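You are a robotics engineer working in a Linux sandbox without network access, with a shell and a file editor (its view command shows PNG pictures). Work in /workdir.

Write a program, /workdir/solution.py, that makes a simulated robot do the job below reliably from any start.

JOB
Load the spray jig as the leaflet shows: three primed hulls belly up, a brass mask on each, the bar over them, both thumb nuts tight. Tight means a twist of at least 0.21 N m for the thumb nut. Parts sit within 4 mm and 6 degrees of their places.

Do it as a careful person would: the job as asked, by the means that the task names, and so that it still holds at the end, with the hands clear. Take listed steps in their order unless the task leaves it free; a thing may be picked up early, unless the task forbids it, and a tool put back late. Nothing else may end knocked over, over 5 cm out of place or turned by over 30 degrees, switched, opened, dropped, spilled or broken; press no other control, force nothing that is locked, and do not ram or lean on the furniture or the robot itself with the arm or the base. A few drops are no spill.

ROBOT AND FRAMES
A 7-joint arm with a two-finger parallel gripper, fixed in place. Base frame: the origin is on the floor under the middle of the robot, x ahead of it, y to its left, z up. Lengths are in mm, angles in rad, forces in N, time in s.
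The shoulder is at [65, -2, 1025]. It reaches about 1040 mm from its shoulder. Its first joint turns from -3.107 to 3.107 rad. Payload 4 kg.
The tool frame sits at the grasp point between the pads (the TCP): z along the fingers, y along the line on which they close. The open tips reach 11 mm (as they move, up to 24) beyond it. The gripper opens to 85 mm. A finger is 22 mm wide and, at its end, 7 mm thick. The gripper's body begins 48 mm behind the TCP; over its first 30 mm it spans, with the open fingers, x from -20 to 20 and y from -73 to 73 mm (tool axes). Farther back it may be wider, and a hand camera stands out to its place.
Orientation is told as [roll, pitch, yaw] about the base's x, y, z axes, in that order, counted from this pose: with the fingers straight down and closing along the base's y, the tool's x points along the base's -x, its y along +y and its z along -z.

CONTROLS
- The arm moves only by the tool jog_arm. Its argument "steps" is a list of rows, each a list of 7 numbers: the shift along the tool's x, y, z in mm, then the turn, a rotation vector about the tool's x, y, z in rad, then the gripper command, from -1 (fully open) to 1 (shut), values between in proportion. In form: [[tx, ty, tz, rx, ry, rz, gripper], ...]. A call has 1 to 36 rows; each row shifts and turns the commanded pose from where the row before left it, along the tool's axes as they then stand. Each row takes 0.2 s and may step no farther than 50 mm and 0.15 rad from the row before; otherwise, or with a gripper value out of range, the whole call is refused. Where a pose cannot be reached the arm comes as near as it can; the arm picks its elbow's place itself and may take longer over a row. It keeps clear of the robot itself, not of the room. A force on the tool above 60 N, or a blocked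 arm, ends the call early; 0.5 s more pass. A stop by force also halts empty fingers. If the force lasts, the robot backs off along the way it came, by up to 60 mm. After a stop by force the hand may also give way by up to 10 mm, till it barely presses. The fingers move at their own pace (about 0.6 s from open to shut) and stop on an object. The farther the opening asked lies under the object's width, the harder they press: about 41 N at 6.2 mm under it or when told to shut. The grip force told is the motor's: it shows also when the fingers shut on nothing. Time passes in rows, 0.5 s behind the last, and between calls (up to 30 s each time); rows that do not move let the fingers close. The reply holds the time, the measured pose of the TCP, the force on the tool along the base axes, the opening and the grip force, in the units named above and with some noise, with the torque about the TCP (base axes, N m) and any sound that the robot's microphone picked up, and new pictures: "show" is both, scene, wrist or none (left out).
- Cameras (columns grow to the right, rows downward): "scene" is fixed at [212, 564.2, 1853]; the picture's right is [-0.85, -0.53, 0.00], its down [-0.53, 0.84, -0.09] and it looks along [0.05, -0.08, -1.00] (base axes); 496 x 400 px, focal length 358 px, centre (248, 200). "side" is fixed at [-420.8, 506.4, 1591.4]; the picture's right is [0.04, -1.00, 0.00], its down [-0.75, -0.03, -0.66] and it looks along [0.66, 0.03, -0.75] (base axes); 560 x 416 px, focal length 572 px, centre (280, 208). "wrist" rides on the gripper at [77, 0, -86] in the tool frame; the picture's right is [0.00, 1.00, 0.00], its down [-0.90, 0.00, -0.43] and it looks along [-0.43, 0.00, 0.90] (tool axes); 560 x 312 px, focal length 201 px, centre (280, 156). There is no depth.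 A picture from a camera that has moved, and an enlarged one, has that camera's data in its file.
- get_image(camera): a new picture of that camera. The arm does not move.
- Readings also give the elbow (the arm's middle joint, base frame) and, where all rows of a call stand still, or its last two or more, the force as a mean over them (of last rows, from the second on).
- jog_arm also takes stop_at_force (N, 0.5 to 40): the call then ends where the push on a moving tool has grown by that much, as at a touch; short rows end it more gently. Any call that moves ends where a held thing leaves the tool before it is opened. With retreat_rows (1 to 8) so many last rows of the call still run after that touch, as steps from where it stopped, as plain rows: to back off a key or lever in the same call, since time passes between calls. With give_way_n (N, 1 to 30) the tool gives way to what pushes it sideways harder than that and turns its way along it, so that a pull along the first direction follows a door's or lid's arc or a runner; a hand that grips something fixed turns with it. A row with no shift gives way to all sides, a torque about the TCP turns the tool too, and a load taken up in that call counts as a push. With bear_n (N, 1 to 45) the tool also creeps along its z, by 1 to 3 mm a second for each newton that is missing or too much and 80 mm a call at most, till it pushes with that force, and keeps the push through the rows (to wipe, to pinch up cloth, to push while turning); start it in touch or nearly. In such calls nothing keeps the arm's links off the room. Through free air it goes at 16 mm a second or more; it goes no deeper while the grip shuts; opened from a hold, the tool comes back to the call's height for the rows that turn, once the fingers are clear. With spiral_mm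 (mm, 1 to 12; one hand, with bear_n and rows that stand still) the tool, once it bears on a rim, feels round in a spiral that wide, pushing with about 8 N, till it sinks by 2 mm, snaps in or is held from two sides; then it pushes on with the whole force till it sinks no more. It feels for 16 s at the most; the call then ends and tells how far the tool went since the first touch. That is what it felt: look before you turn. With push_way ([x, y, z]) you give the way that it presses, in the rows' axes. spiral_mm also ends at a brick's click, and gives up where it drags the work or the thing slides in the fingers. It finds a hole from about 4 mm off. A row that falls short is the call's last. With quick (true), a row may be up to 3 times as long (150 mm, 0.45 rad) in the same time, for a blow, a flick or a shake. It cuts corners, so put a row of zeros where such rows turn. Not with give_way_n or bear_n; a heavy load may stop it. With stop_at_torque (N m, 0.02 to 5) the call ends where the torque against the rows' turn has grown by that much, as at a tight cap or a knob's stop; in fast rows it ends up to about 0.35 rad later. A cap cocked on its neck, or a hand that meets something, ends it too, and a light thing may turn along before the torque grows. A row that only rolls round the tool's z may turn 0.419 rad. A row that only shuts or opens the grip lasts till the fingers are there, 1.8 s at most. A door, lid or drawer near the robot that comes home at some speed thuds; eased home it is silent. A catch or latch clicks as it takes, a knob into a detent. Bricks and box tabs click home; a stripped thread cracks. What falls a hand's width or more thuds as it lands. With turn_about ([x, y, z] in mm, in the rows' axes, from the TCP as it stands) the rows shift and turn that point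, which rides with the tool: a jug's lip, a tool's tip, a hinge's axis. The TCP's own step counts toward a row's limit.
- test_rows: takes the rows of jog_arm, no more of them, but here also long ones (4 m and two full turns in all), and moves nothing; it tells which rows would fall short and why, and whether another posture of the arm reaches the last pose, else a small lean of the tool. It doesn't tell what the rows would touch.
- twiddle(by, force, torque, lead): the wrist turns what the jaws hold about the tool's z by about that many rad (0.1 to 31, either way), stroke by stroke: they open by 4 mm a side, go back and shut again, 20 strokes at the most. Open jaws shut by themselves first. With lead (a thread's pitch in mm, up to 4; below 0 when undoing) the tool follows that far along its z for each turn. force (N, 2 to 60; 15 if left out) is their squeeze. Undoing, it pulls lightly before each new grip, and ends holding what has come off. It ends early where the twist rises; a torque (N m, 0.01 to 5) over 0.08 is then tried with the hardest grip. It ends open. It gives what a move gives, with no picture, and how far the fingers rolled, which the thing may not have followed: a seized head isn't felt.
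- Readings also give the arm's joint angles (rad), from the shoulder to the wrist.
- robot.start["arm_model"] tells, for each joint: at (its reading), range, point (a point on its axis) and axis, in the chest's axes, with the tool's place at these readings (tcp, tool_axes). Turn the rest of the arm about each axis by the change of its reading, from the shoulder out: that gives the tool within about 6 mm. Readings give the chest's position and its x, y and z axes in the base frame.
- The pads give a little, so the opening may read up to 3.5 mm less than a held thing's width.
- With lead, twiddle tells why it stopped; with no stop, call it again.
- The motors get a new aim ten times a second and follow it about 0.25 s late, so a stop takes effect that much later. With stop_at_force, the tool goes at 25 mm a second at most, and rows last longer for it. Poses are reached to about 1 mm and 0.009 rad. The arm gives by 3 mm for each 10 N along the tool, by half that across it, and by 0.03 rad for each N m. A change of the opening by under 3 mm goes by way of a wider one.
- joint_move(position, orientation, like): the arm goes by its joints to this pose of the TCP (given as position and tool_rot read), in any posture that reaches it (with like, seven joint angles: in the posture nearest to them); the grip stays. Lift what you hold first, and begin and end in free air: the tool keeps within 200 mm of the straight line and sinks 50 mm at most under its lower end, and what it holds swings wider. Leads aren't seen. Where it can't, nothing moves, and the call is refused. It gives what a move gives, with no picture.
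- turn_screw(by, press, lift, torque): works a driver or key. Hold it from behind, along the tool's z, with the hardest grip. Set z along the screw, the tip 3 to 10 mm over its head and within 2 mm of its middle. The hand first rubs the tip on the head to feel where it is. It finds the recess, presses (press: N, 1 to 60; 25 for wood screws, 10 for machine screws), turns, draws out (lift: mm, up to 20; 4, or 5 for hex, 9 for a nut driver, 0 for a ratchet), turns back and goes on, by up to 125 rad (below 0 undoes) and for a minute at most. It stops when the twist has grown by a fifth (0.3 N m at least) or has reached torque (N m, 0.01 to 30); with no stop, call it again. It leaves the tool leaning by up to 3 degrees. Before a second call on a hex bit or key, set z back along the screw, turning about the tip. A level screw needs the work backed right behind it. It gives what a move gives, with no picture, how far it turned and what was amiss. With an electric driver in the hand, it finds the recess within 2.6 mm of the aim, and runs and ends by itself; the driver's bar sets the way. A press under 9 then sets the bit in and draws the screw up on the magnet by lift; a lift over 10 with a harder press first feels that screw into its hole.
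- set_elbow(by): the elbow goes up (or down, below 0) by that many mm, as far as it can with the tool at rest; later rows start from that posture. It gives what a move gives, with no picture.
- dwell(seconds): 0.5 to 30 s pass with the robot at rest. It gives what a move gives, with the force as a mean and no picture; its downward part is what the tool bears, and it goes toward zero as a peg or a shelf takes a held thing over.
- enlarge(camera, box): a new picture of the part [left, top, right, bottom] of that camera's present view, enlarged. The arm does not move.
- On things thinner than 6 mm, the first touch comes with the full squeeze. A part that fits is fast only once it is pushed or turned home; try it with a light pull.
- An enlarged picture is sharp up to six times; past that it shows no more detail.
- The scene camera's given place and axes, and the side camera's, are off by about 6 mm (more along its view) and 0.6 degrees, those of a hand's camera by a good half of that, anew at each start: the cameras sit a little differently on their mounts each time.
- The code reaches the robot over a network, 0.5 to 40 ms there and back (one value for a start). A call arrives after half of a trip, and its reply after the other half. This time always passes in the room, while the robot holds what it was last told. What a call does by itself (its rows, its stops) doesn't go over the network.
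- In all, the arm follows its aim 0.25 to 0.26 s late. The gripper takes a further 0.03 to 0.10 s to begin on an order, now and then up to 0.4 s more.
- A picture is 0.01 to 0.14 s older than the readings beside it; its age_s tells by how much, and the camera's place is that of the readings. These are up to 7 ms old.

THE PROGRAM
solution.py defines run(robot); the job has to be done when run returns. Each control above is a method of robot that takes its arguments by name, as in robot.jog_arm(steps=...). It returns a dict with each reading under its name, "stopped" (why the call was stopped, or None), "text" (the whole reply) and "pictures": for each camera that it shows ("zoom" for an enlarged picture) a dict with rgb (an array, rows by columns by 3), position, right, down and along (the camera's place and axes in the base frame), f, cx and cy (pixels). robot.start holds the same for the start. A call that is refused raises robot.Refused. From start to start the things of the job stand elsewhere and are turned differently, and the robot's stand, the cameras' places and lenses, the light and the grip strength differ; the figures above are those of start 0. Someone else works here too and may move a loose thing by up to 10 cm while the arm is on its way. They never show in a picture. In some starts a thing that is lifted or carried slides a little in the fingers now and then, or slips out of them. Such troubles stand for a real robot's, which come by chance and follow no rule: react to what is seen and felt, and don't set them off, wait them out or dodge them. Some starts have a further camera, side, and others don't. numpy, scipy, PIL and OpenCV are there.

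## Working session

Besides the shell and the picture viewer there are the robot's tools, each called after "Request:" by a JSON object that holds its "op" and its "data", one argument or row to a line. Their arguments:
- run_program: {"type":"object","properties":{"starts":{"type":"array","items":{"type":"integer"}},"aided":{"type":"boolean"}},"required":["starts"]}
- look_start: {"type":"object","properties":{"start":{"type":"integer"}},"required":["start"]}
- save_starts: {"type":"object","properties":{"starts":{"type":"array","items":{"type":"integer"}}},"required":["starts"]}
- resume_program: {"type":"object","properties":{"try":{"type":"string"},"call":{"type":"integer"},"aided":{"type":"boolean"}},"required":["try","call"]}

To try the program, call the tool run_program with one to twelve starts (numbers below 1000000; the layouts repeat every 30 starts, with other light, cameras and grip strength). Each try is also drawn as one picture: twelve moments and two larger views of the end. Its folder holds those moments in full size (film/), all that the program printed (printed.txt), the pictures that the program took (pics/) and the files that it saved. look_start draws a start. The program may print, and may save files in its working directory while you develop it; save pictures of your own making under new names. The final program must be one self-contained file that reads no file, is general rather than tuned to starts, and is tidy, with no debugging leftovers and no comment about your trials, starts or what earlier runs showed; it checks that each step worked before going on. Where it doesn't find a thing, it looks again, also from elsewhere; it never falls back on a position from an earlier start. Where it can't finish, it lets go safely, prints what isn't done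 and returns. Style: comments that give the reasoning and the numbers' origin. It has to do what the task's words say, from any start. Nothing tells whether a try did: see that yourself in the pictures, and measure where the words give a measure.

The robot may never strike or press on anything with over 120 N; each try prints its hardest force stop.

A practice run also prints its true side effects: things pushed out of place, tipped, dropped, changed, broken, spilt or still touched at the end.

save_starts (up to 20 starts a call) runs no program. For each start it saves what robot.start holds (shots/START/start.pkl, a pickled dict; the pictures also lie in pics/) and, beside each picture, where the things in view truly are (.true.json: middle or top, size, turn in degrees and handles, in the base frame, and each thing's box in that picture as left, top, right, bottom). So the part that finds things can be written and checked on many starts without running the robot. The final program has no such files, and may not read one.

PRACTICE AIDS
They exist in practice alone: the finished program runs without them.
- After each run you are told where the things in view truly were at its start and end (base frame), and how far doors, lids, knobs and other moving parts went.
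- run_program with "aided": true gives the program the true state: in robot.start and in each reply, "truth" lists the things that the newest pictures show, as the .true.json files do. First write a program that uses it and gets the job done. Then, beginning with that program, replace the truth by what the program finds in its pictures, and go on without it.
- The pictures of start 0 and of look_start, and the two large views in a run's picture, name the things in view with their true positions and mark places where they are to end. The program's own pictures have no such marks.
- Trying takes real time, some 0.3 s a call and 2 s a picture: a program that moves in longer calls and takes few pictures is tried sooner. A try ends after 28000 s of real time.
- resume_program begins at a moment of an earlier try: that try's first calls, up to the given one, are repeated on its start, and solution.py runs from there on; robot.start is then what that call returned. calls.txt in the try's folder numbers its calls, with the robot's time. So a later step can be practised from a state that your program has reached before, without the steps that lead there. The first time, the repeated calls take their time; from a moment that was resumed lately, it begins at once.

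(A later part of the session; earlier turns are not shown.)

View /workdir/tmp/b.png

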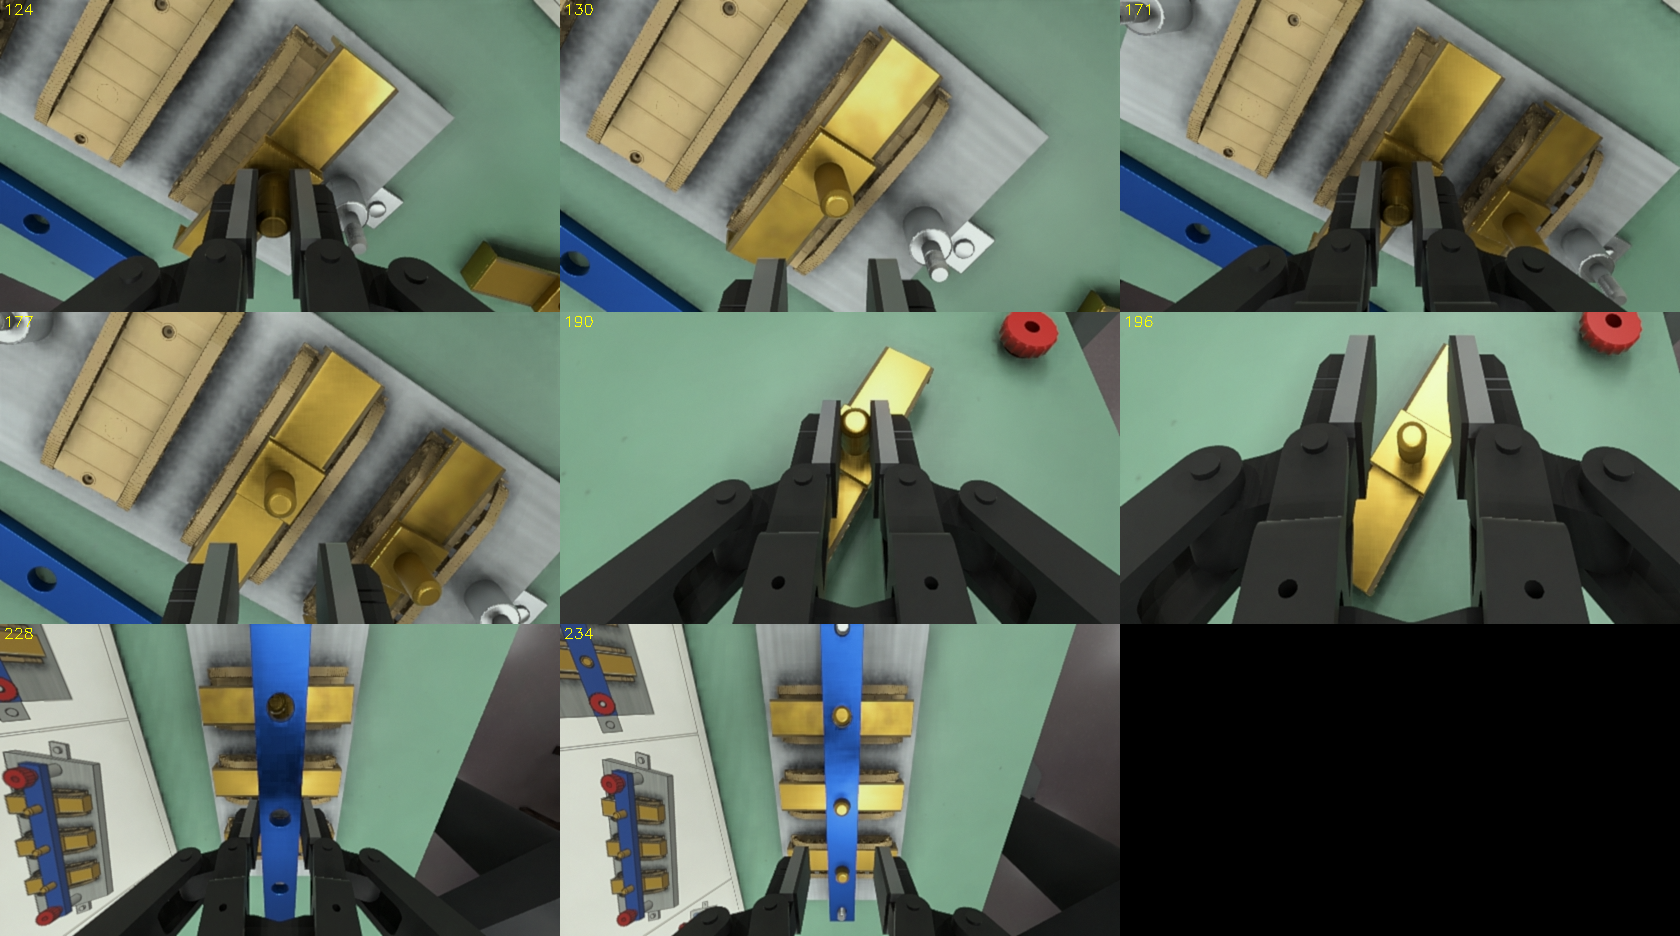

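View /workdir/tmp/a.png

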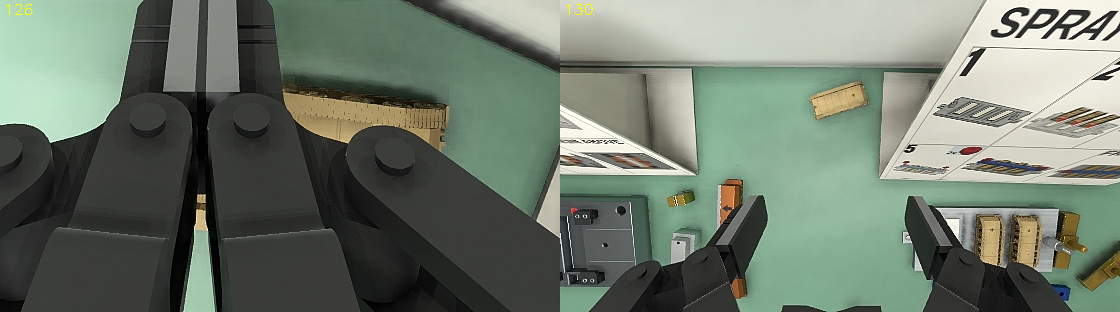

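```bash
cd /workdir && wc -l dev/*.py && cat dev/build.sh && cat dev/a_geom.py
```

```text
  207 dev/a_geom.py
  362 dev/b_vision.py
   41 dev/base0.py
  135 dev/c_arm.py
  190 dev/d_plan.py
  301 dev/e_job.py
   89 dev/fit0.py
   36 dev/lib.py
    6 dev/truth.py
   31 dev/z_dev.py
 1398 total
cd /workdir
if [ "$1" = final ]; then cat dev/a_geom.py dev/b_vision.py dev/c_arm.py dev/d_plan.py dev/e_job.py > solution.py
else cat dev/a_geom.py dev/b_vision.py dev/c_arm.py dev/d_plan.py dev/e_job.py $1 dev/z_dev.py > solution.py; fi
python3 -c "import ast;ast.parse(open('solution.py').read())"
"""Load the spray jig: three hulls, three masks, the clamp bar, two thumb nuts.

The fixed cameras only say roughly where the jig is. Everything exact comes from
the wrist camera, which is first calibrated on the jig: outlines of simple solid
models are fitted to the edges in its pictures. Each part is measured where it
lies, again in the fingers just above its seat, and once more after release.

Units: mm, rad, N. A pose is a 4 x 4 matrix in the base frame. The jig's frame
lies on the bench under the middle of its plate, x toward the leaflet.
"""
import itertools
from collections import Counter

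import cv2
import numpy as np
from scipy.ndimage import gaussian_filter1d, map_coordinates
from scipy.optimize import least_squares
from scipy.spatial import ConvexHull, cKDTree
from scipy.spatial.transform import Rotation


class Trouble(Exception):
    """A step did not work; the text says what was seen or felt."""


# ---------------------------------------------------------------- poses

def pose(x=0.0, y=0.0, z=0.0, yaw=0.0):
    c, s = np.cos(yaw), np.sin(yaw)
    return np.array([[c, -s, 0, x], [s, c, 0, y], [0, 0, 1, z], [0, 0, 0, 1.0]])


def motion(change):
    """The pose of a shift (first three numbers) and a rotation vector."""
    out = pose(*change[:3])
    out[:3, :3] = Rotation.from_rotvec(change[3:6]).as_matrix()
    return out


def change_between(a, b):
    """Shift and rotation vector that lead from pose a to pose b, in a's axes."""
    step = inverse(a) @ b
    return np.r_[step[:3, 3], Rotation.from_matrix(step[:3, :3]).as_rotvec()]


def inverse(frame):
    return np.linalg.inv(frame)


def carry(frame, points):
    return np.asarray(points, float) @ frame[:3, :3].T + frame[:3, 3]


def raised(frame, height):
    return pose(z=height) @ frame


def heading(frame):
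    return np.arctan2(frame[1, 0], frame[0, 0])


def tilt(frame):
    return np.arccos(np.clip(frame[2, 2], -1, 1))


def apart(a, b):
    """Level distance between two poses."""
    return np.linalg.norm(a[:2, 3] - b[:2, 3])


def wrap(angle, period=2 * np.pi):
    return (angle + period / 2) % period - period / 2


def unit(angle):
    return np.array([np.cos(angle), np.sin(angle), 0.0])


FINGERS_DOWN = np.diag([1.0, -1.0, -1.0, 1.0])


def hand_pose(point, yaw, lean=0.0):
    """Fingers down, camera on the side `yaw`; a lean points the fingers that way."""
    return pose(*point, yaw) @ FINGERS_DOWN @ motion([0, 0, 0, 0, lean, 0])


# ---------------------------------------------------------------- models
# All sizes were measured with the wrist camera, by fitting these same outlines
# to enlarged pictures from several sides; the jig's heights also by touch.

def box(x0, x1, y0, y1, z0, z1):
    return np.array(list(itertools.product((x0, x1), (y0, y1), (z0, z1))), float)


def ring(x, y, radius, z):
    angles = np.linspace(0, 2 * np.pi, 24, endpoint=False)
    return np.c_[x + radius * np.cos(angles), y + radius * np.sin(angles), np.full(24, z)]


def post(x, y, radius, z0, z1, chamfer=0.0):
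    return np.r_[ring(x, y, radius, z0), ring(x, y, radius, z1 - chamfer),
                 ring(x, y, radius - chamfer, z1)]


def prism(profile, half_width):
    return np.array([(x, y, z) for x, z in profile for y in (-half_width, half_width)], float)


class Shape:
    """A thing as convex solids, and the edges by which it is measured.

    `tone` names the picture measure that falls across the solids' outline; only
    the outline above `lowest` is used, as shadows blur the foot of some things.
    `marks` are flat outlines (corners, tone, +1 if the tone is higher inside).
    """

    def __init__(self, solids, tone=None, lowest=-1.0, marks=()):
        self.solids, self.tone, self.lowest, self.marks = solids, tone, lowest, marks
        self.corners = np.concatenate(solids)
        self.size = np.ptp(self.corners, axis=0)
        self.skin = np.concatenate([self._skin(solid) for solid in solids])

    def _skin(self, solid):
        """Points that cover a solid's faces, closely enough to judge clearance."""
        spacing = max(3.0, self.size.max() / 60)
        points = []
        for a, b, c in solid[ConvexHull(solid).simplices]:
            u, v = np.meshgrid(*(np.linspace(0, 1, int(np.linalg.norm(e - a) / spacing) + 2)
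                                 for e in (b, c)))
            keep = u + v <= 1.001
            points.append(a + np.outer(u[keep], b - a) + np.outer(v[keep], c - a))
        points = np.concatenate(points)
        return points[np.unique(np.round(points / spacing * 1.5), axis=0, return_index=True)[1]]


PLATE_TOP, PAD_TOP, POST_TOP, STUD_TOP = 12.0, 17.0, 33.0, 53.4
PAD_YS, STUD_YS = (-66.0, 0.0, 66.0), (-116.0, 116.0)
JIG = Shape(
    [box(-62.2, 62.2, -131.2, 131.2, 0, PLATE_TOP), box(-12, 12, -155, 155, 0, 4)]
    + [post(0, y, 9, PLATE_TOP, POST_TOP) for y in STUD_YS]
    + [post(0, y, 4, POST_TOP, STUD_TOP, 1) for y in STUD_YS],
    tone="not green", lowest=PLATE_TOP - 0.1,
    # A pad's white face ends at the foot of its chamfer.
    marks=[(box(-43.1, 43.1, y - 12.5, y + 12.5, 16.4, 16.4), "light", 1) for y in PAD_YS])

# The hull lies belly up, its nose toward +x. The two screw holes in its belly
# tell the nose from the tail.
BELLY = 14.0
HULL_HOLES = np.array([[25.4, 0, BELLY], [-43.7, 0, BELLY]])
HULL = Shape([prism([(-49, 0), (48.7, 0), (47.2, 9.8), (32, 18.1), (-34, 18.1), (-47.8, 12.1)], 20.3)],
             tone="warm")

MASK = Shape([box(-53.4, 53.4, -13.4, 13.4, 13, 14.7), box(-53.4, -51.6, -13.4, 13.4, 0, 14.7),
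              box(51.6, 53.4, -13.4, 13.4, 0, 14.7), box(-13, 13, -13.3, 13.3, 14.7, 20),
              post(0, 0, 5.8, 20, 43.3, 2)], tone="warm")

# The bar's sides are nearly black, so it is measured by its top face alone.
BAR = Shape([box(-131, 131, -13, 13, 0, 10)],
            marks=[(box(-131, 131, -13, 13, 10, 10), "blue", 1)]
            + [(ring(x, 0, 7.0, 10), "blue", -1) for x in PAD_YS]
            + [(ring(x, 0, 4.55, 10), "blue", -1) for x in STUD_YS])

NUT = Shape([post(0, 0, 8.8, 0, 7.5), post(0, 0, 13.9, 7.5, 18, 0.5)], tone="red",
            marks=[(ring(0, 0, 4.2, 18), "light", -1)])

# The leaflet's frame lies at the middle of its foot; it leans away from the jig.
LEAFLET = Shape([prism([(0, 0), (170, 265), (193, 0)], 210)], tone="not green")
WALL = Shape([box(210, 215, -500, 500, 0, 400)])  # in the leaflet's frame, just behind it

SHAPES = {"hull": HULL, "mask": MASK, "bar": BAR, "nut": NUT}


def tip_reach(opening):
    """How far the fingertips stand beyond the TCP.

    They swing on 57 mm links, which gives the stated 11 mm open and 24 mm shut.
    """
    return np.sqrt(57.15 ** 2 - (opening / 2 - 5.4) ** 2) - 32.5


def hand_solids(opening):
    """What the hand hides from its camera, in the tool frame, a little too large."""
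    tip, half = tip_reach(opening), opening / 2
    solids = [box(-22, 22, -50, 50, -70, -48)]
    for side in (-1, 1):
        finger = np.r_[box(-12, 12, half - 0.7, half + 8.5, tip + 1, tip + 1),
                       box(-12, 12, half - 0.7, half + 15, tip - 38, tip - 38)]
        links = np.r_[box(-18, 18, half, half + 26, tip - 35, tip - 50),
                      box(-20, 20, 5, 75, -60, -60)]
        solids += [finger * [1, side, 1], links * [1, side, 1]]
    return solids


def hand_balls(opening):
    """The hand, its camera and the wrist as balls (x, y, z, radius) in the tool frame."""
    tip, half = tip_reach(opening), opening / 2
    balls = [(77, 0, -95, 30), (45, 0, -115, 28), (0, 0, -90, 42), (0, 0, -130, 45),
             (0, 0, -180, 52), (0, 0, -230, 56), (0, 0, -290, 70)]
    for side in (-1, 1):
        for x, back in itertools.product((-8, -2.7, 2.7, 8), (3, 9, 16, 23, 30)):
            balls.append((x, side * (half + 3.5 + back / 12), tip - back, 3.5 + back / 12))
        # The knuckles span 73 mm a side when open, and draw in as the fingers shut.
        balls += [(0, side * (half + 11), tip - 46, 15), (0, side * (half / 2 + 30), -45, 20),
                  (0, side * (44 + half / 5), -70, 22), (45, side * 25, -170, 26)]
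    return np.array(balls, float)
```

```bash
cd /workdir && cat dev/b_vision.py
```

```text
# ---------------------------------------------------------------- pictures

BENCH_GREEN = np.array([0.77, 1.0, 0.85])  # the bench's red : green : blue in neutral light

# Hue (degrees) and saturation ranges after white balance. Typical values: bench
# 140 / 0.23, primer 40 / 0.4, brass 43 / 0.68, bar 218 / 0.75, nut 3 / 0.7. Brass
# that mirrors a lamp is as pale as primer, so only their shapes tell them apart.
# The next station's orange slides, at hue 24, fall between the classes.
COLOURS = {"bench": (100, 180, 0.10, 0.50), "hull": (30, 64, 0.26, 1.01),
           "mask": (30, 64, 0.26, 1.01), "bar": (205, 235, 0.42, 1.01),
           "nut": (-20, 14, 0.45, 1.01)}

# The least fall of a tone, per pixel, that counts as an edge; it is above the grain.
LEAST_EDGE = {"not green": 0.004, "warm": 0.007, "red": 0.015, "blue": 4.0, "light": 3.0}


class Camera:
    """A camera's departures from its given data: mount error and colour cast."""

    def __init__(self):
        self.mount = np.zeros(6)
        self.gains = np.ones(3, np.float32)

    def balance(self, rgb):
        """Set the white balance from the bench, the one large green thing in view."""
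        hue, sat, value = cv2.split(cv2.cvtColor(rgb.astype(np.float32) / 255, cv2.COLOR_RGB2HSV))
        green = (hue > 90) & (hue < 180) & (sat > 0.13) & (sat < 0.4) & (value > 0.3) & (value < 0.97)
        if green.mean() > 0.03:
            seen = np.median(rgb[green], axis=0)
            self.gains = (BENCH_GREEN * seen[1] / seen).astype(np.float32)


class View:
    """One picture with its camera; `hand` is (tool pose, opening) for the wrist camera."""

    def __init__(self, picture, camera, hand=None):
        self.camera = camera
        self.rgb = picture["rgb"].astype(np.float32) * camera.gains
        self.given = pose(*picture["position"])
        axes = np.array([picture["right"], picture["down"], picture["along"]], float).T
        self.given[:3, :3] = Rotation.from_matrix(axes).as_matrix()
        self.f = picture["f"]
        # The given centre counts from the picture's corner, arrays from a pixel's middle.
        self.centre = np.array([picture["cx"], picture["cy"]]) - 0.5
        self.hsv = cv2.cvtColor(cv2.GaussianBlur(self.rgb, (0, 0), 0.6) / 255, cv2.COLOR_RGB2HSV)
        self.tones = {}
        self.hand = hand
        self.clear = np.ones(self.rgb.shape[:2], bool)
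        if hand is not None:
            self.clear = ~self.cover([carry(hand[0], s) for s in hand_solids(hand[1])])

    def hide(self, solids):
        """Leave out of all measuring the pixels that these solids fill."""
        self.clear &= ~self.cover(solids)

    def frame(self, mount=None):
        return self.given @ motion(self.camera.mount if mount is None else mount)

    def project(self, points, mount=None):
        local = carry(inverse(self.frame(mount)), points)
        return self.f * local[..., :2] / np.maximum(local[..., 2:], 1.0) + self.centre

    def scale(self, point):
        """Pixels per mm at a point."""
        return self.f / max(carry(inverse(self.frame()), point)[2], 1.0)

    def cover(self, solids):
        """The pixels that these solids (base frame) would fill."""
        image = np.zeros(self.rgb.shape[:2], np.uint8)
        for solid in solids:
            corners = np.clip(self.project(solid), -2e4, 2e4).astype(np.float32)
            cv2.fillConvexPoly(image, np.round(cv2.convexHull(corners) * 4).astype(np.int32), 1, shift=2)
        return image > 0

    def sample(self, image, pixels, outside=0.0):
        return map_coordinates(image.astype(np.float32), [pixels[..., 1], pixels[..., 0]],
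                               order=1, cval=outside)

    def colour(self, name):
        low, high, least, most = COLOURS[name]
        hue, sat, value = cv2.split(self.hsv)
        return ((hue - low) % 360 < high - low) & (sat > least) & (sat < most) & (value > 0.1)

    def tone(self, name):
        """A measure that tells a thing from its background.

        Ratios of colours are used where they will do, as shadows leave them alone.
        """
        if name not in self.tones:
            r, g, b = cv2.split(self.rgb)
            total = r + g + b + 20
            self.tones[name] = {"not green": ((r + b) / 2 - g) / total, "warm": (r - b) / total,
                                "red": (r - g) / total, "blue": b - r, "light": total / 3}[name]
        return self.tones[name]


# ---------------------------------------------------------------- fitting outlines

def trace(view, corners, frame, spacing):
    """Points along a convex solid's outline (its own axes) and outward normals (picture)."""
    pixels = view.project(carry(frame, corners))
    order = cv2.convexHull(pixels.astype(np.float32), returnPoints=False)[:, 0]
    order = np.r_[order, order[0]]
    sides = np.diff(pixels[order], axis=0)
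    lengths = np.linalg.norm(sides, axis=1) + 1e-9
    ends = np.r_[0, np.cumsum(lengths)]
    along = np.arange(spacing / 2, ends[-1], max(spacing, ends[-1] / 1500))
    side = np.searchsorted(ends, along) - 1
    share = ((along - ends[side]) / lengths[side])[:, None]
    points = corners[order[side]] * (1 - share) + corners[order[side + 1]] * share
    normals = sides[side][:, ::-1] * [1, -1] / lengths[side, None]
    outward = np.sign(((pixels[order[side]] - pixels.mean(0)) * normals).sum(1))
    return points, normals * outward[:, None]


def visible_edges(view, shape, frame):
    """The shape's edges that this view should show: (points, normals, tone, sign)."""
    spacing = np.clip(1.5 * view.scale(frame[:3, 3]), 2.5, 7.0)
    solids = [carry(frame, solid) for solid in shape.solids]
    edges = []
    if shape.tone:
        for k, solid in enumerate(shape.solids):
            points, normals = trace(view, solid, frame, spacing)
            beside = view.project(carry(frame, points)) + 1.5 * normals
            covered = view.sample(view.cover(solids[:k] + solids[k + 1:]), beside) > 0.2
            keep = ~covered & (points[:, 2] > shape.lowest)
            edges.append((points[keep], normals[keep], shape.tone, 1))
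    for corners, tone, sign in shape.marks:
        edges.append((*trace(view, corners, frame, spacing), tone, sign))
    shown = []
    for points, normals, tone, sign in edges:
        pixels = view.project(carry(frame, points))
        keep = np.all([view.sample(view.clear, pixels + k * normals) > 0.99 for k in (-3, 0, 3)], axis=0)
        if keep.any():
            shown.append((points[keep], normals[keep], tone, sign))
    return shown


def find_edges(view, pixels, normals, tone, sign, reach):
    """How far along each normal the tone falls most steeply, and whether it does."""
    offsets = np.arange(-reach - 2, reach + 2.01, 0.5)
    line = pixels[:, None] + normals[:, None] * offsets[:, None]
    across = (normals[:, ::-1] * [1, -1])[:, None]
    profile = np.mean([map_coordinates(view.tone(tone), (line + k * across).T[::-1], order=1,
                                       mode="nearest").T for k in (-1, 0, 1)], axis=0)
    fall = -2 * sign * gaussian_filter1d(profile, 1.6, axis=1, order=1)
    fall *= view.sample(view.clear, line) > 0.99
    peaks = (fall[:, 1:-1] >= fall[:, :-2]) & (fall[:, 1:-1] >= fall[:, 2:])
    nearness = np.exp(-0.5 * (offsets[1:-1] / (reach + 0.5)) ** 2)
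    best = np.argmax(fall[:, 1:-1] * peaks * nearness, axis=1) + 1
    rows = np.arange(len(best))
    before, peak, after = fall[rows, best - 1], fall[rows, best], fall[rows, best + 1]
    between = np.clip((before - after) / np.minimum(before - 2 * peak + after, -1e-9), -1, 1)
    return offsets[best] + 0.25 * between, peaks[rows, best - 1] & (peak > LEAST_EDGE[tone])


ON_A_LEVEL, ANY_WAY = (0, 1, 5), (0, 1, 2, 3, 4, 5)


def fit(views, shape, frame, free=ON_A_LEVEL, reaches=(8, 4, 2, 1, 1), calibrate=False):
    """Move a shape until its edges lie on the pictures' edges.

    `free` lists the shifts and turns allowed (base axes, or the columns of a 6 x n
    matrix), `reaches` how far (mm) each round looks for an edge. With `calibrate`
    the camera's mount is found too. Returns the pose and the share of its edges
    that were found within 0.7 mm, or one pixel if that is more.
    """
    ways = np.eye(6)[:, list(free)] if np.ndim(free) == 1 else free
    count, camera = ways.shape[1], views[0].camera
    units = np.array([1, 1, 1, 0.01, 0.01, 0.01])  # 0.01 rad moves an edge about as far as 1 mm
    agreement = 0.0

    def moved(x):
        centre = pose(*frame[:3, 3])
        return centre @ motion(ways @ x[:count] * units) @ inverse(centre) @ frame

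    def mount(x):
        return camera.mount + (x[count:] * units if calibrate else 0)

    for reach in reaches:
        matches, expected = [], 0
        for view in views:
            scale = view.scale(frame[:3, 3])
            found = []
            for points, normals, tone, sign in visible_edges(view, shape, frame):
                pixels = view.project(carry(frame, points))
                offsets, good = find_edges(view, pixels, normals, tone, sign, max(2.0, reach * scale))
                found.append(np.c_[points, normals, pixels + normals * offsets[:, None]][good])
                expected += len(points)
            if found:
                matches.append((view, np.concatenate(found), max(0.7 * scale, 1.0)))
        if sum(len(m[1]) for m in matches) < 12:
            return frame, 0.0

        def misses(x):
            each = [((view.project(carry(moved(x), m[:, :3]), mount(x)) - m[:, 5:]) * m[:, 3:5]).sum(1)
                    / slack for view, m, slack in matches]
            return np.concatenate(each + [0.05 * x])  # what the edges leave open stays put

        result = least_squares(misses, np.zeros(count + 6 * calibrate), loss="cauchy",
                               f_scale=0.5 * reach, max_nfev=8)
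        frame, camera.mount = moved(result.x), mount(result.x)
        agreement = np.sum(np.abs(result.fun[:-len(result.x)]) < 1) / expected
    return frame, agreement


# ---------------------------------------------------------------- finding things roughly

class Plan:
    """A square grid on a level plane, to redraw pictures as seen from straight above."""

    def __init__(self, frame, half_x, half_y, cell):
        self.frame, self.cell = frame, cell
        x, y = np.meshgrid(np.arange(-half_x, half_x, cell), np.arange(-half_y, half_y, cell))
        self.points = carry(frame, np.stack([x, y, 0 * x], axis=-1))

    def draw(self, view, image, height=0.0):
        return view.sample(image * view.clear, view.project(self.points + [0, 0, height]))

    def read(self, image, points):
        """A map's values under these points; 0 outside the grid."""
        cells = carry(inverse(pose(*self.points[0, 0], heading(self.frame))), points) / self.cell
        return map_coordinates(image, [cells[:, 1], cells[:, 0]], order=0)

    def mean_over(self, image, yaw, boxes, without=()):
        """At each cell, the image's mean over these (y, length, width) boxes, turned by yaw."""
        span = max(np.hypot(length / 2, abs(y) + width / 2) for y, length, width in boxes)
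        steps = np.arange(-int(span / self.cell) - 1, int(span / self.cell) + 2) * self.cell
        x, y = np.meshgrid(steps, steps)
        u, v = x * np.cos(yaw) + y * np.sin(yaw), y * np.cos(yaw) - x * np.sin(yaw)
        kernel = np.zeros(x.shape, np.float32)
        for value, group in ((1, boxes), (0, without)):
            for middle, length, width in group:
                kernel[(abs(u) <= length / 2) & (abs(v - middle) <= width / 2)] = value
        return cv2.filter2D(image, -1, kernel / kernel.sum(), borderType=cv2.BORDER_CONSTANT)

    def peaks(self, scores, yaws, least, width, length):
        """The best (score, pose) pairs of a stack of score maps, one map per yaw.

        No two lie within a footprint of this width and length of each other.
        """
        best, which, found = np.max(scores, axis=0), np.argmax(scores, axis=0), []
        while best.max() > least and len(found) < 10:
            cell = np.unravel_index(best.argmax(), best.shape)
            frame = pose(*self.points[cell], heading(self.frame) + yaws[which[cell]])
            found.append((best[cell], frame))
            local = np.abs(carry(inverse(frame), self.points))
            best[(local[..., 0] < 0.7 * length) & (local[..., 1] < 0.8 * width)] = -1
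        return found


def spot_jig(view, bench_z):
    """(score, pose) of the likeliest grey plate with three white pads on green, or None."""
    plan = Plan(pose(400, 300, bench_z), 700, 800, 4.0)
    green = plan.draw(view, view.colour("bench"), PLATE_TOP)
    grey = plan.draw(view, (view.hsv[..., 1] < 0.2) & ~view.colour("bench"), PLATE_TOP)
    light = plan.draw(view, np.log(view.tone("light")), PAD_TOP)
    yaws, scores = np.radians(np.arange(0, 180, 4)), []
    for yaw in yaws:
        plate = plan.mean_over(grey, yaw, [(0, 116, 254)])
        around = plan.mean_over(green, yaw, [(0, 164, 302)], [(0, 134, 272)])
        # A pad is about 0.35 lighter, in log units, than the sprayed plate around it.
        pad = (plan.mean_over(light, yaw, [(0, 80, 20)])
               - plan.mean_over(light, yaw, [(0, 104, 60)], [(0, 90, 30)]))
        pads = []
        for y in PAD_YS:
            dx, dy = np.array([-np.sin(yaw), np.cos(yaw)]) * y / plan.cell
            pads.append(cv2.warpAffine(pad, np.array([[1, 0, -dx], [0, 1, -dy]]), pad.shape[::-1]))
        scores.append(plate * around * np.clip(np.min(pads, axis=0) / 0.3, 0, 1.2))
    found = plan.peaks(scores, yaws, 0.3, 1e4, 1e4)
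    if not found:
        return None
    score, frame = found[0]
    if frame[:2, 0] @ frame[:2, 3] < 0:  # the leaflet stands on the side away from the robot
        frame = frame @ pose(yaw=np.pi)
    return score, frame


def spot_part(view, kind, plan):
    """Rough poses of patches that have this part's colour and footprint, best first."""
    length, width, _ = SHAPES[kind].size
    patch = plan.draw(view, view.colour(kind), 12.0)  # the coloured faces are 10 to 18 mm up
    if patch.sum() * plan.cell ** 2 < 0.3 * length * width:
        return []
    yaws = [0.0] if kind == "nut" else np.radians(np.arange(0, 180, 3 if kind == "bar" else 7.5))
    scores = [plan.mean_over(patch, yaw, [(0, length - 6, width - 6)])
              - 0.8 * plan.mean_over(patch, yaw, [(0, length + 22, width + 22)], [(0, length + 4, width + 4)])
              for yaw in yaws]
    return [frame for _, frame in plan.peaks(scores, yaws, 0.4, width, length)]


def colour_share(view, kind, frame):
    """How much of a part's place in the picture has its colour; None if little of it shows."""
    shape = SHAPES[kind]
    if view.sample(view.clear, view.project(carry(frame, shape.skin))).mean() < 0.55:
        return None
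    return view.colour(kind)[view.cover([carry(frame, solid) for solid in shape.solids]) & view.clear].mean()


def likeness(view, kind, frame, agreement):
    """0 to 1: how well edges and colour bear out a fitted part."""
    return agreement * min(1.0, (colour_share(view, kind, frame) or 0.0) / 0.7)


def is_gone(view, part):
    share = colour_share(view, part.kind, part.frame)
    return share is not None and share < 0.45


class Part:
    """A part of the job; `sureness` is its likeness in the picture it was measured in."""

    def __init__(self, kind, frame, sureness=1.0):
        self.kind, self.frame, self.sureness = kind, frame, sureness
        self.shape = SHAPES[kind]

    def skin(self):
        return carry(self.frame, self.shape.skin)

    def solids(self):
        return [carry(self.frame, solid) for solid in self.shape.solids]

    def overlaps(self, other):
        """Whether the two claim the same ground: one holds the other's middle line."""
        for a, b in ((self, other), (other, self)):
            line = np.outer(np.linspace(-0.45, 0.45, 9), [a.shape.size[0], 0, 0])
            local = carry(inverse(b.frame) @ a.frame, line)
            if (np.abs(local[:, :2]) < b.shape.size[:2] / 2).all(axis=1).any():
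                return True
        return False


LIKELY = 0.6  # a part in its true pose has a likeness over 0.7, a wrong guess under 0.55


def find_parts(view, plan):
    """The parts that this view shows standing on the plan's level, surest first."""
    guesses = []
    for kind, shape in SHAPES.items():
        for rough in spot_part(view, kind, plan):
            frame, agreement = fit([view], shape, rough, reaches=(10, 5, 3))
            guesses.append(Part(kind, frame, likeness(view, kind, frame, agreement)))
    parts = []
    for guess in sorted(guesses, key=lambda part: -part.sureness):
        if guess.sureness > LIKELY and not any(guess.overlaps(part) for part in parts):
            parts.append(guess)
    return parts


def nose_evidence(view, frame):
    """How much darker the belly is at the screw holes than it would be end for end."""
    def darkness(frame):
        total = 0.0
        for x, y, z in HULL_HOLES:
            hole, around = (view.sample(view.tone("light"), view.project(carry(frame, points)), np.nan)
                            for points in (np.r_[ring(x, y, 0.8, z), ring(x, y, 1.6, z)], ring(x, y, 4.0, z)))
            if not np.isnan(np.r_[hole, around]).any():
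                total += 1 - np.percentile(hole, 30) / np.median(around)
        return total
    return darkness(frame) - darkness(frame @ pose(yaw=np.pi))
```

```bash
cd /workdir && cat dev/c_arm.py dev/d_plan.py
```

```text
# ---------------------------------------------------------------- the arm

FULL_OPENING = 85.0


def hand_angles(frame):
    """A hand pose's yaw, as in hand_pose, and what is left of its turn (tool axes)."""
    yaw = np.arctan2(frame[0, 1], -frame[1, 1])
    return yaw, change_between(hand_pose(frame[:3, 3], yaw), frame)[3:]


class Arm:
    """Moves in base-frame poses.

    Rows add to the robot's commanded pose, which the sticky joints follow only to
    about 1 mm, so that pose is kept here as `aim`, apart from the measured `pose`.
    """

    def __init__(self, robot):
        self.robot = robot
        self.note(robot.start)
        self.aim = self.pose.copy()
        self.grip = 1 - 2 * min(self.width, FULL_OPENING) / FULL_OPENING
        model = robot.start["arm_model"]
        joints = np.array(model["point"])
        self.shoulder = np.r_[joints[0, :2], joints[1, 2]] + robot.start["chest position"]
        self.upper_arm = np.linalg.norm(joints[3] - joints[1])
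        self.forearm = np.linalg.norm(joints[5] - joints[3])
        self.hand_length = np.linalg.norm(model["tcp"] - joints[5])

    def note(self, reply):
        self.reply = reply
        self.pose = pose(*reply["position"])
        self.pose[:3, :3] = Rotation.from_euler("xyz", reply["tool_rot"]).as_matrix() * [-1, 1, -1]
        self.width = reply["width"]
        self.joints = reply["joint angles"]
        return reply

    def bearing(self, frame):
        return np.arctan2(frame[1, 3] - self.shoulder[1], frame[0, 3] - self.shoulder[0])

    def distance(self, frame):
        return np.linalg.norm(frame[:2, 3] - self.shoulder[:2])

    def posture(self, hand):
        """With the elbow up: spare reach, the wrist's bend and the last joint's roll.

        A bend to the side counts half, and an upward one is negative.
        """
        out = hand[:3, 3] - self.hand_length * hand[:3, 2] - self.shoulder
        reach = np.linalg.norm(out)
        out /= reach
        left = unit(np.arctan2(out[1], out[0]) + np.pi / 2)
        dip = np.arccos(np.clip((self.forearm ** 2 + reach ** 2 - self.upper_arm ** 2)
                                / (2 * self.forearm * reach), -1, 1))
        hinge = np.cross(out * np.cos(dip) - np.cross(out, left) * np.sin(dip), hand[:3, 2])
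        roll = np.arctan2(hinge @ hand[:3, 0], -hinge @ hand[:3, 1])
        bend = hinge @ left + 0.5 * np.linalg.norm(np.cross(hinge, left))
        return self.upper_arm + self.forearm - reach, bend, roll

    def at_ease(self, hand):
        """Whether a pose keeps off a straight elbow, a straight wrist and the roll's stop (3.05)."""
        spare, bend, roll = self.posture(hand)
        return spare > 12 and bend > 0.2 and abs(roll) < 2.75

    def path(self, goals, step):
        """Poses one row apart through these goals, turning the way the last joint allows."""
        poses = [self.aim]
        roll = self.joints[6]
        for goal in goals:
            start = poses[-1]
            (yaw0, lean0), (yaw1, lean1) = hand_angles(start), hand_angles(goal)
            turn, end_roll = wrap(yaw1 - yaw0), self.posture(goal)[2]
            if abs(turn) > 0.2:
                needed = end_roll - roll + wrap(self.bearing(goal) - self.bearing(start))
                turn = needed + wrap(turn - needed)
                roll = end_roll
            shift = goal[:3, 3] - start[:3, 3]
            # 0.14 rad keeps under the 0.15 that a row may turn.
            count = int(max(np.linalg.norm(shift) / step,
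                            (abs(turn) + np.linalg.norm(lean1 - lean0)) / 0.14)) + 1
            for share in np.arange(1, count + 1) / count:
                poses.append(hand_pose(start[:3, 3] + share * shift, yaw0 + share * turn)
                             @ motion(np.r_[0, 0, 0, lean0 + share * (lean1 - lean0)]))
        return poses

    def rows(self, poses):
        return [[*map(float, change_between(a, b)), float(self.grip)] for a, b in zip(poses, poses[1:])]

    def can_follow(self, poses):
        """Ask the robot whether it reaches every pose; a long path is thinned to 36 rows."""
        picks = np.unique(np.linspace(0, len(poses) - 1, 37).round().astype(int))
        try:
            reply = self.robot.test_rows(steps=self.rows([poses[k] for k in picks]))
        except self.robot.Refused:
            return False
        return not reply.get("would fall short")

    def follow(self, poses, **options):
        """Run a path. Returns why the robot stopped, or None if it arrived."""
        poses = poses + poses[-1:] * 3  # the arm settles for 0.6 s, so that pictures are true
        for first in range(0, len(poses) - 1, 36):
            part = poses[first:first + 37]
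            stopped = self.note(self.robot.jog_arm(steps=self.rows(part), **options))["stopped"]
            self.aim = part[-1]
            if stopped:
                # The command now lies on the path, as far along as the tool got.
                fine = [a @ motion(share * change_between(a, b))
                        for a, b in zip(part, part[1:]) for share in np.linspace(0, 1, 21)]
                self.aim = min(fine, key=lambda p: np.linalg.norm(
                    change_between(p, self.pose) * [1, 1, 1, 100, 100, 100]))
            miss = change_between(self.aim, self.pose)
            if np.linalg.norm(miss[:3]) > 5 or np.linalg.norm(miss[3:]) > 0.03:
                self.aim = self.pose.copy()
                return stopped or "the arm fell short"
            if stopped:
                return stopped
        return None

    def move(self, goal, step=35.0, **options):
        return self.follow(self.path([goal], step), **options)

    def steer(self, goal, step=35.0, **options):
        """Move so that the measured pose, rather than the commanded one, comes to the goal."""
        return self.move(goal @ inverse(self.pose) @ self.aim, step, **options)

    def rise(self, height, step=20.0, **options):
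        return self.move(raised(self.aim, height), step, **options)

    def open_to(self, opening):
        """Set the fingers' opening; 0 shuts them with the full squeeze."""
        self.grip = 1 - 2 * opening / FULL_OPENING
        self.note(self.robot.jog_arm(steps=[[0, 0, 0, 0, 0, 0, float(self.grip)]]))


# ---------------------------------------------------------------- planning

# The leaflet's steps: each part's kind and its seat in the jig's frame. A hull
# stands on the plate around its pad, a mask's plate lies on the hull's belly, the
# bar on the masks' blocks and the posts, and a nut ends on the bar.
STEPS = ([("hull", pose(0.7, y, PLATE_TOP)) for y in PAD_YS]
         + [("mask", pose(0, y, PLATE_TOP + BELLY - 13)) for y in PAD_YS]
         + [("bar", pose(0, 0, POST_TOP, np.pi / 2))]
         + [("nut", pose(0, y, POST_TOP + 10)) for y in STUD_YS])

# The width between the pads, and the fingertips' height over the part's foot. A
# mask is held by its peg, since on its seat the hull's tracks flank its plate.
GRIPS = {"hull": (40.7, 3.0), "mask": (11.6, 22.5), "bar": (26.0, 2.0), "nut": (27.8, 5.0)}

TRAVEL = 70.0  # a carried part's foot over the bench; seated pegs stand 56 mm high


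class Grasp:
    """A hand pose on a part, with the part's pose in the shut fingers (tool frame)."""

    def __init__(self, part, hand, held, opening, cost):
        self.part, self.hand, self.held = part, hand, held
        self.opening = opening  # to come down with
        self.cost = cost  # how awkward it is
        self.place = None  # where it is to put the part
        self.final = False  # whether that place is the part's seat


class Bench:
    """What stands where, and what the hand can do among those things."""

    def __init__(self, arm, jig, leaflet):
        self.arm, self.jig, self.leaflet = arm, jig, leaflet
        self.loose, self.fitted = [], []
        self.plan = Plan(jig @ pose(60), 280, 560, 2.5)
        self.bare = np.zeros(self.plan.points.shape[:2], bool)  # cells seen as bare bench

    def obstacles(self, without=None):
        parts = [part.skin() for part in self.loose + self.fitted if part is not without]
        fixed = [carry(self.jig, JIG.skin), carry(self.leaflet, LEAFLET.skin), carry(self.leaflet, WALL.skin)]
        return cKDTree(np.concatenate(fixed + parts))

    def room(self, obstacles, hand, opening):
        """The least gap between the hand and the obstacles."""
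        balls = hand_balls(opening)
        return np.min(obstacles.query(carry(hand, balls[:, :3]), distance_upper_bound=150)[0] - balls[:, 3])

    def access(self, obstacles, hand, opening):
        """The least gap on the way straight down to a hand pose; -1 if the arm is ill at ease."""
        if not (self.arm.at_ease(hand) and self.arm.at_ease(raised(hand, TRAVEL))):
            return -1.0
        return min(self.room(obstacles, raised(hand, height), opening) for height in (0, 15, 40, TRAVEL))

    def grasps(self, part, obstacles, skew=0.0):
        """The ways to take hold of a part, easiest first.

        Beyond about 700 mm the hand has to lean. It leans only about the line on
        which the fingers close, so the part stays level between the pads. With a
        `skew` the fingers come down askew and turn the part as they close.
        """
        width, tips = GRIPS[part.kind]
        if part.kind in ("hull", "bar"):
            yaws = [heading(part.frame) + end + turn for end in (0, np.pi) for turn in {skew, -skew}]
            shifts = (0, -12, 12, -22, 22)
        else:
            yaws, shifts = self.arm.bearing(part.frame) + np.arange(-20, 21) * 0.13, (0,)
        found = []
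        for yaw, shift, lean in itertools.product(yaws, shifts, np.arange(11) * 0.1):
            # A finger is 22 mm wide, so a lean brings one corner of its tip down.
            tip = carry(part.frame, [shift, 0, tips + 11 * np.sin(lean)]) + 5 * np.sin(lean) * unit(yaw)
            hand = hand_pose(tip, yaw, lean) @ pose(z=-tip_reach(width))
            turn = wrap(yaw - heading(part.frame), np.pi) if skew else 0.0
            turned = part.frame @ pose(shift, yaw=turn) @ pose(-shift)
            for play in (16, 7):
                # Leaning, a finger takes up as much as 31 mm along the part's side.
                opening = width / np.cos(skew) + 31 * np.tan(skew) + play
                gap = self.access(obstacles, hand, opening)
                if gap > 2 and (not skew or obstacles.query(carry(turned, part.shape.skin))[0].min() > 3):
                    cost = (10 * lean + 0.06 * abs(shift) + 0.2 * (16 - play) + 0.3 * max(0, 10 - gap)
                            + 0.2 * self.arm.posture(hand)[2] ** 2 + 15 * skew)
                    found.append(Grasp(part, hand, inverse(hand) @ turned, opening, cost))
                if gap > 10 or gap == -1:
                    break
        return sorted(found, key=lambda grasp: grasp.cost)

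    def to_seat(self, grasps, seat, obstacles):
        """The easiest of these grasps that can also put the part on its seat, or None."""
        for grasp in grasps:
            kind = grasp.part.kind
            # A nut is screwed on about the tool's axis, so it has to be held straight.
            if np.pi - tilt(grasp.hand) > (0.01 if kind == "nut" else 0.25):
                continue
            turns = {"hull": [0], "nut": np.arange(12) * np.pi / 6}.get(kind, [0, np.pi])
            hands = [seat @ pose(yaw=turn) @ inverse(grasp.held) for turn in turns]
            for hand in sorted(hands, key=lambda hand: abs(self.arm.posture(hand)[2])):
                if self.access(obstacles, hand, GRIPS[kind][0] + 8) > 1:
                    grasp.place, grasp.final = hand @ grasp.held, True
                    return grasp
        return None

    def to_rest(self, grasps, obstacles):
        """A grasp that moves its part to bare bench where it is easier to take, or None."""
        room = cv2.distanceTransform(self.bare.astype(np.uint8), cv2.DIST_L2, 5) * self.plan.cell
        spots = [pose(*spot) for spot in self.plan.points[::8, ::8][room[::8, ::8] > 25]]
        for grasp in grasps[:4]:
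            part, options = grasp.part, []
            twist = heading(grasp.hand @ grasp.held) - hand_angles(grasp.hand)[0]
            for spot, turn in itertools.product(spots, (0, -0.4, 0.4, -0.8, 0.8)):
                distance = self.arm.distance(spot)
                # A hull's nose that points at the robot asks for a roll that the wrist lacks.
                nose_in = part.kind == "hull" and abs(wrap(turn + twist)) > 2.6
                if 420 < distance < max(self.arm.distance(part.frame) - 40, 660) and not nose_in:
                    options.append((max(distance - 660, 0) + 0.2 * apart(spot, part.frame) + 30 * abs(turn),
                                    spot @ pose(yaw=self.arm.bearing(spot) + turn + twist)))
            for _, place in sorted(options, key=lambda option: option[0]):
                points = carry(place, part.shape.skin[::8])
                if (self.plan.read(room, points).min() > 12 and obstacles.query(points)[0].min() > 22
                        and self.access(obstacles, place @ inverse(grasp.held), grasp.opening) > 5):
                    grasp.place = place
                    return grasp
        return None

    def choose(self, parts, seat):
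        """The best next move for one of these parts: to the seat if that can be done."""
        obstacles = {part: self.obstacles(part) for part in parts}
        plain = {part: self.grasps(part, obstacles[part]) for part in parts}
        moves = [self.to_seat(plain[part], seat, obstacles[part]) for part in parts]
        if not any(moves):
            moves = [self.to_rest(plain[part], obstacles[part]) for part in parts]
        for skew in (0.15, 0.3, 0.45):
            if not any(moves):
                moves = [self.to_rest(self.grasps(part, obstacles[part], skew), obstacles[part])
                         for part in parts if part.kind == "hull"]
        return min(filter(None, moves), key=lambda grasp: grasp.cost, default=None)

    def pull(self, part):
        """Where shut fingertips begin and end a pull that turns a far hull toward the arm.

        Pulled 30 mm from its middle, a 100 x 41 mm footprint turns about a point
        32 mm from the middle on the other side (its radius of gyration is 31 mm).
        """
        obstacles, own = self.obstacles(part), cKDTree(part.skin())
        bearing = self.arm.bearing(part.frame)
        far = np.sign(part.frame[:3, 1] @ unit(bearing))
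        outward = far * part.frame[:3, 1]
        for end in sorted((-1, 1), key=lambda end: end * part.frame[:3, 0] @ unit(bearing)):
            pivot = part.frame @ pose(-32 * end)
            swings = [pivot @ pose(yaw=end * far * -angle) @ inverse(pivot) for angle in (0.35, 0.7)]
            if min(obstacles.query(carry(swing, part.skin()))[0].min() for swing in swings) < 6:
                continue
            touch = carry(part.frame, [30 * end, 20.3 * far, 0])
            for lean, turn in itertools.product(np.arange(4, 10) * 0.1, (0, -0.2, 0.2, -0.4, 0.4)):
                hand = hand_pose(touch + [0, 0, 4 + 11 * np.sin(lean)], bearing + turn, lean) @ pose(z=-tip_reach(0))
                while self.room(own, hand, 0) < 1:
                    hand = pose(*(2 * outward)) @ hand
                first, last = pose(*(4 * outward)) @ hand, pose(*(carry(swings[-1], touch) - touch)) @ hand
                if self.access(obstacles, first, 0) > 5 and self.access(obstacles, last, 0) > 5:
                    return first, last
        return None

    def routes(self, goal, opening, grasp=None):
        """Clear paths to a hand pose: straight, or by the lane in front of the leaflet."""
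        obstacles = self.obstacles(grasp and grasp.part)

        def in_lane(hand):
            back = max(0.0, carry(inverse(self.jig), hand[:3, 3])[0] - 20)
            return pose(*(-back * self.jig[:3, 0])) @ hand

        def gap(hand):
            load = obstacles.query(carry(hand @ grasp.held, grasp.part.shape.skin[::4]))[0] if grasp else []
            return min([*load, self.room(obstacles, hand, opening)])

        start = self.arm.aim
        least = min(10.0, gap(start) - 1, gap(goal) - 1)
        for vias in ([], [in_lane(start)], [in_lane(goal)], [in_lane(start), in_lane(goal)]):
            if all(gap(hand) > least for hand in self.arm.path(vias + [goal], 15.0)):
                yield vias + [goal]

    def viewpoint(self, point, distance, turn=0.0):
        """A hand pose whose camera sees a point from this far, clear of the fingers."""
        # The open part of the picture is centred 10 degrees off the tool's z.
        offset = np.array([77, 0, -86]) + distance * np.array([-np.sin(0.17), 0, np.cos(0.17)])
        obstacles = self.obstacles()
        for lean, more in itertools.product((0.2, 0.0, 0.35, 0.5, 0.65, 0.8), (0, -0.5, 0.5)):
            hand = hand_pose(point, heading(self.jig) + turn + more, lean) @ pose(*-offset)
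            if self.arm.at_ease(hand) and self.room(obstacles, hand, FULL_OPENING) > 25:
                return hand
        return None
```

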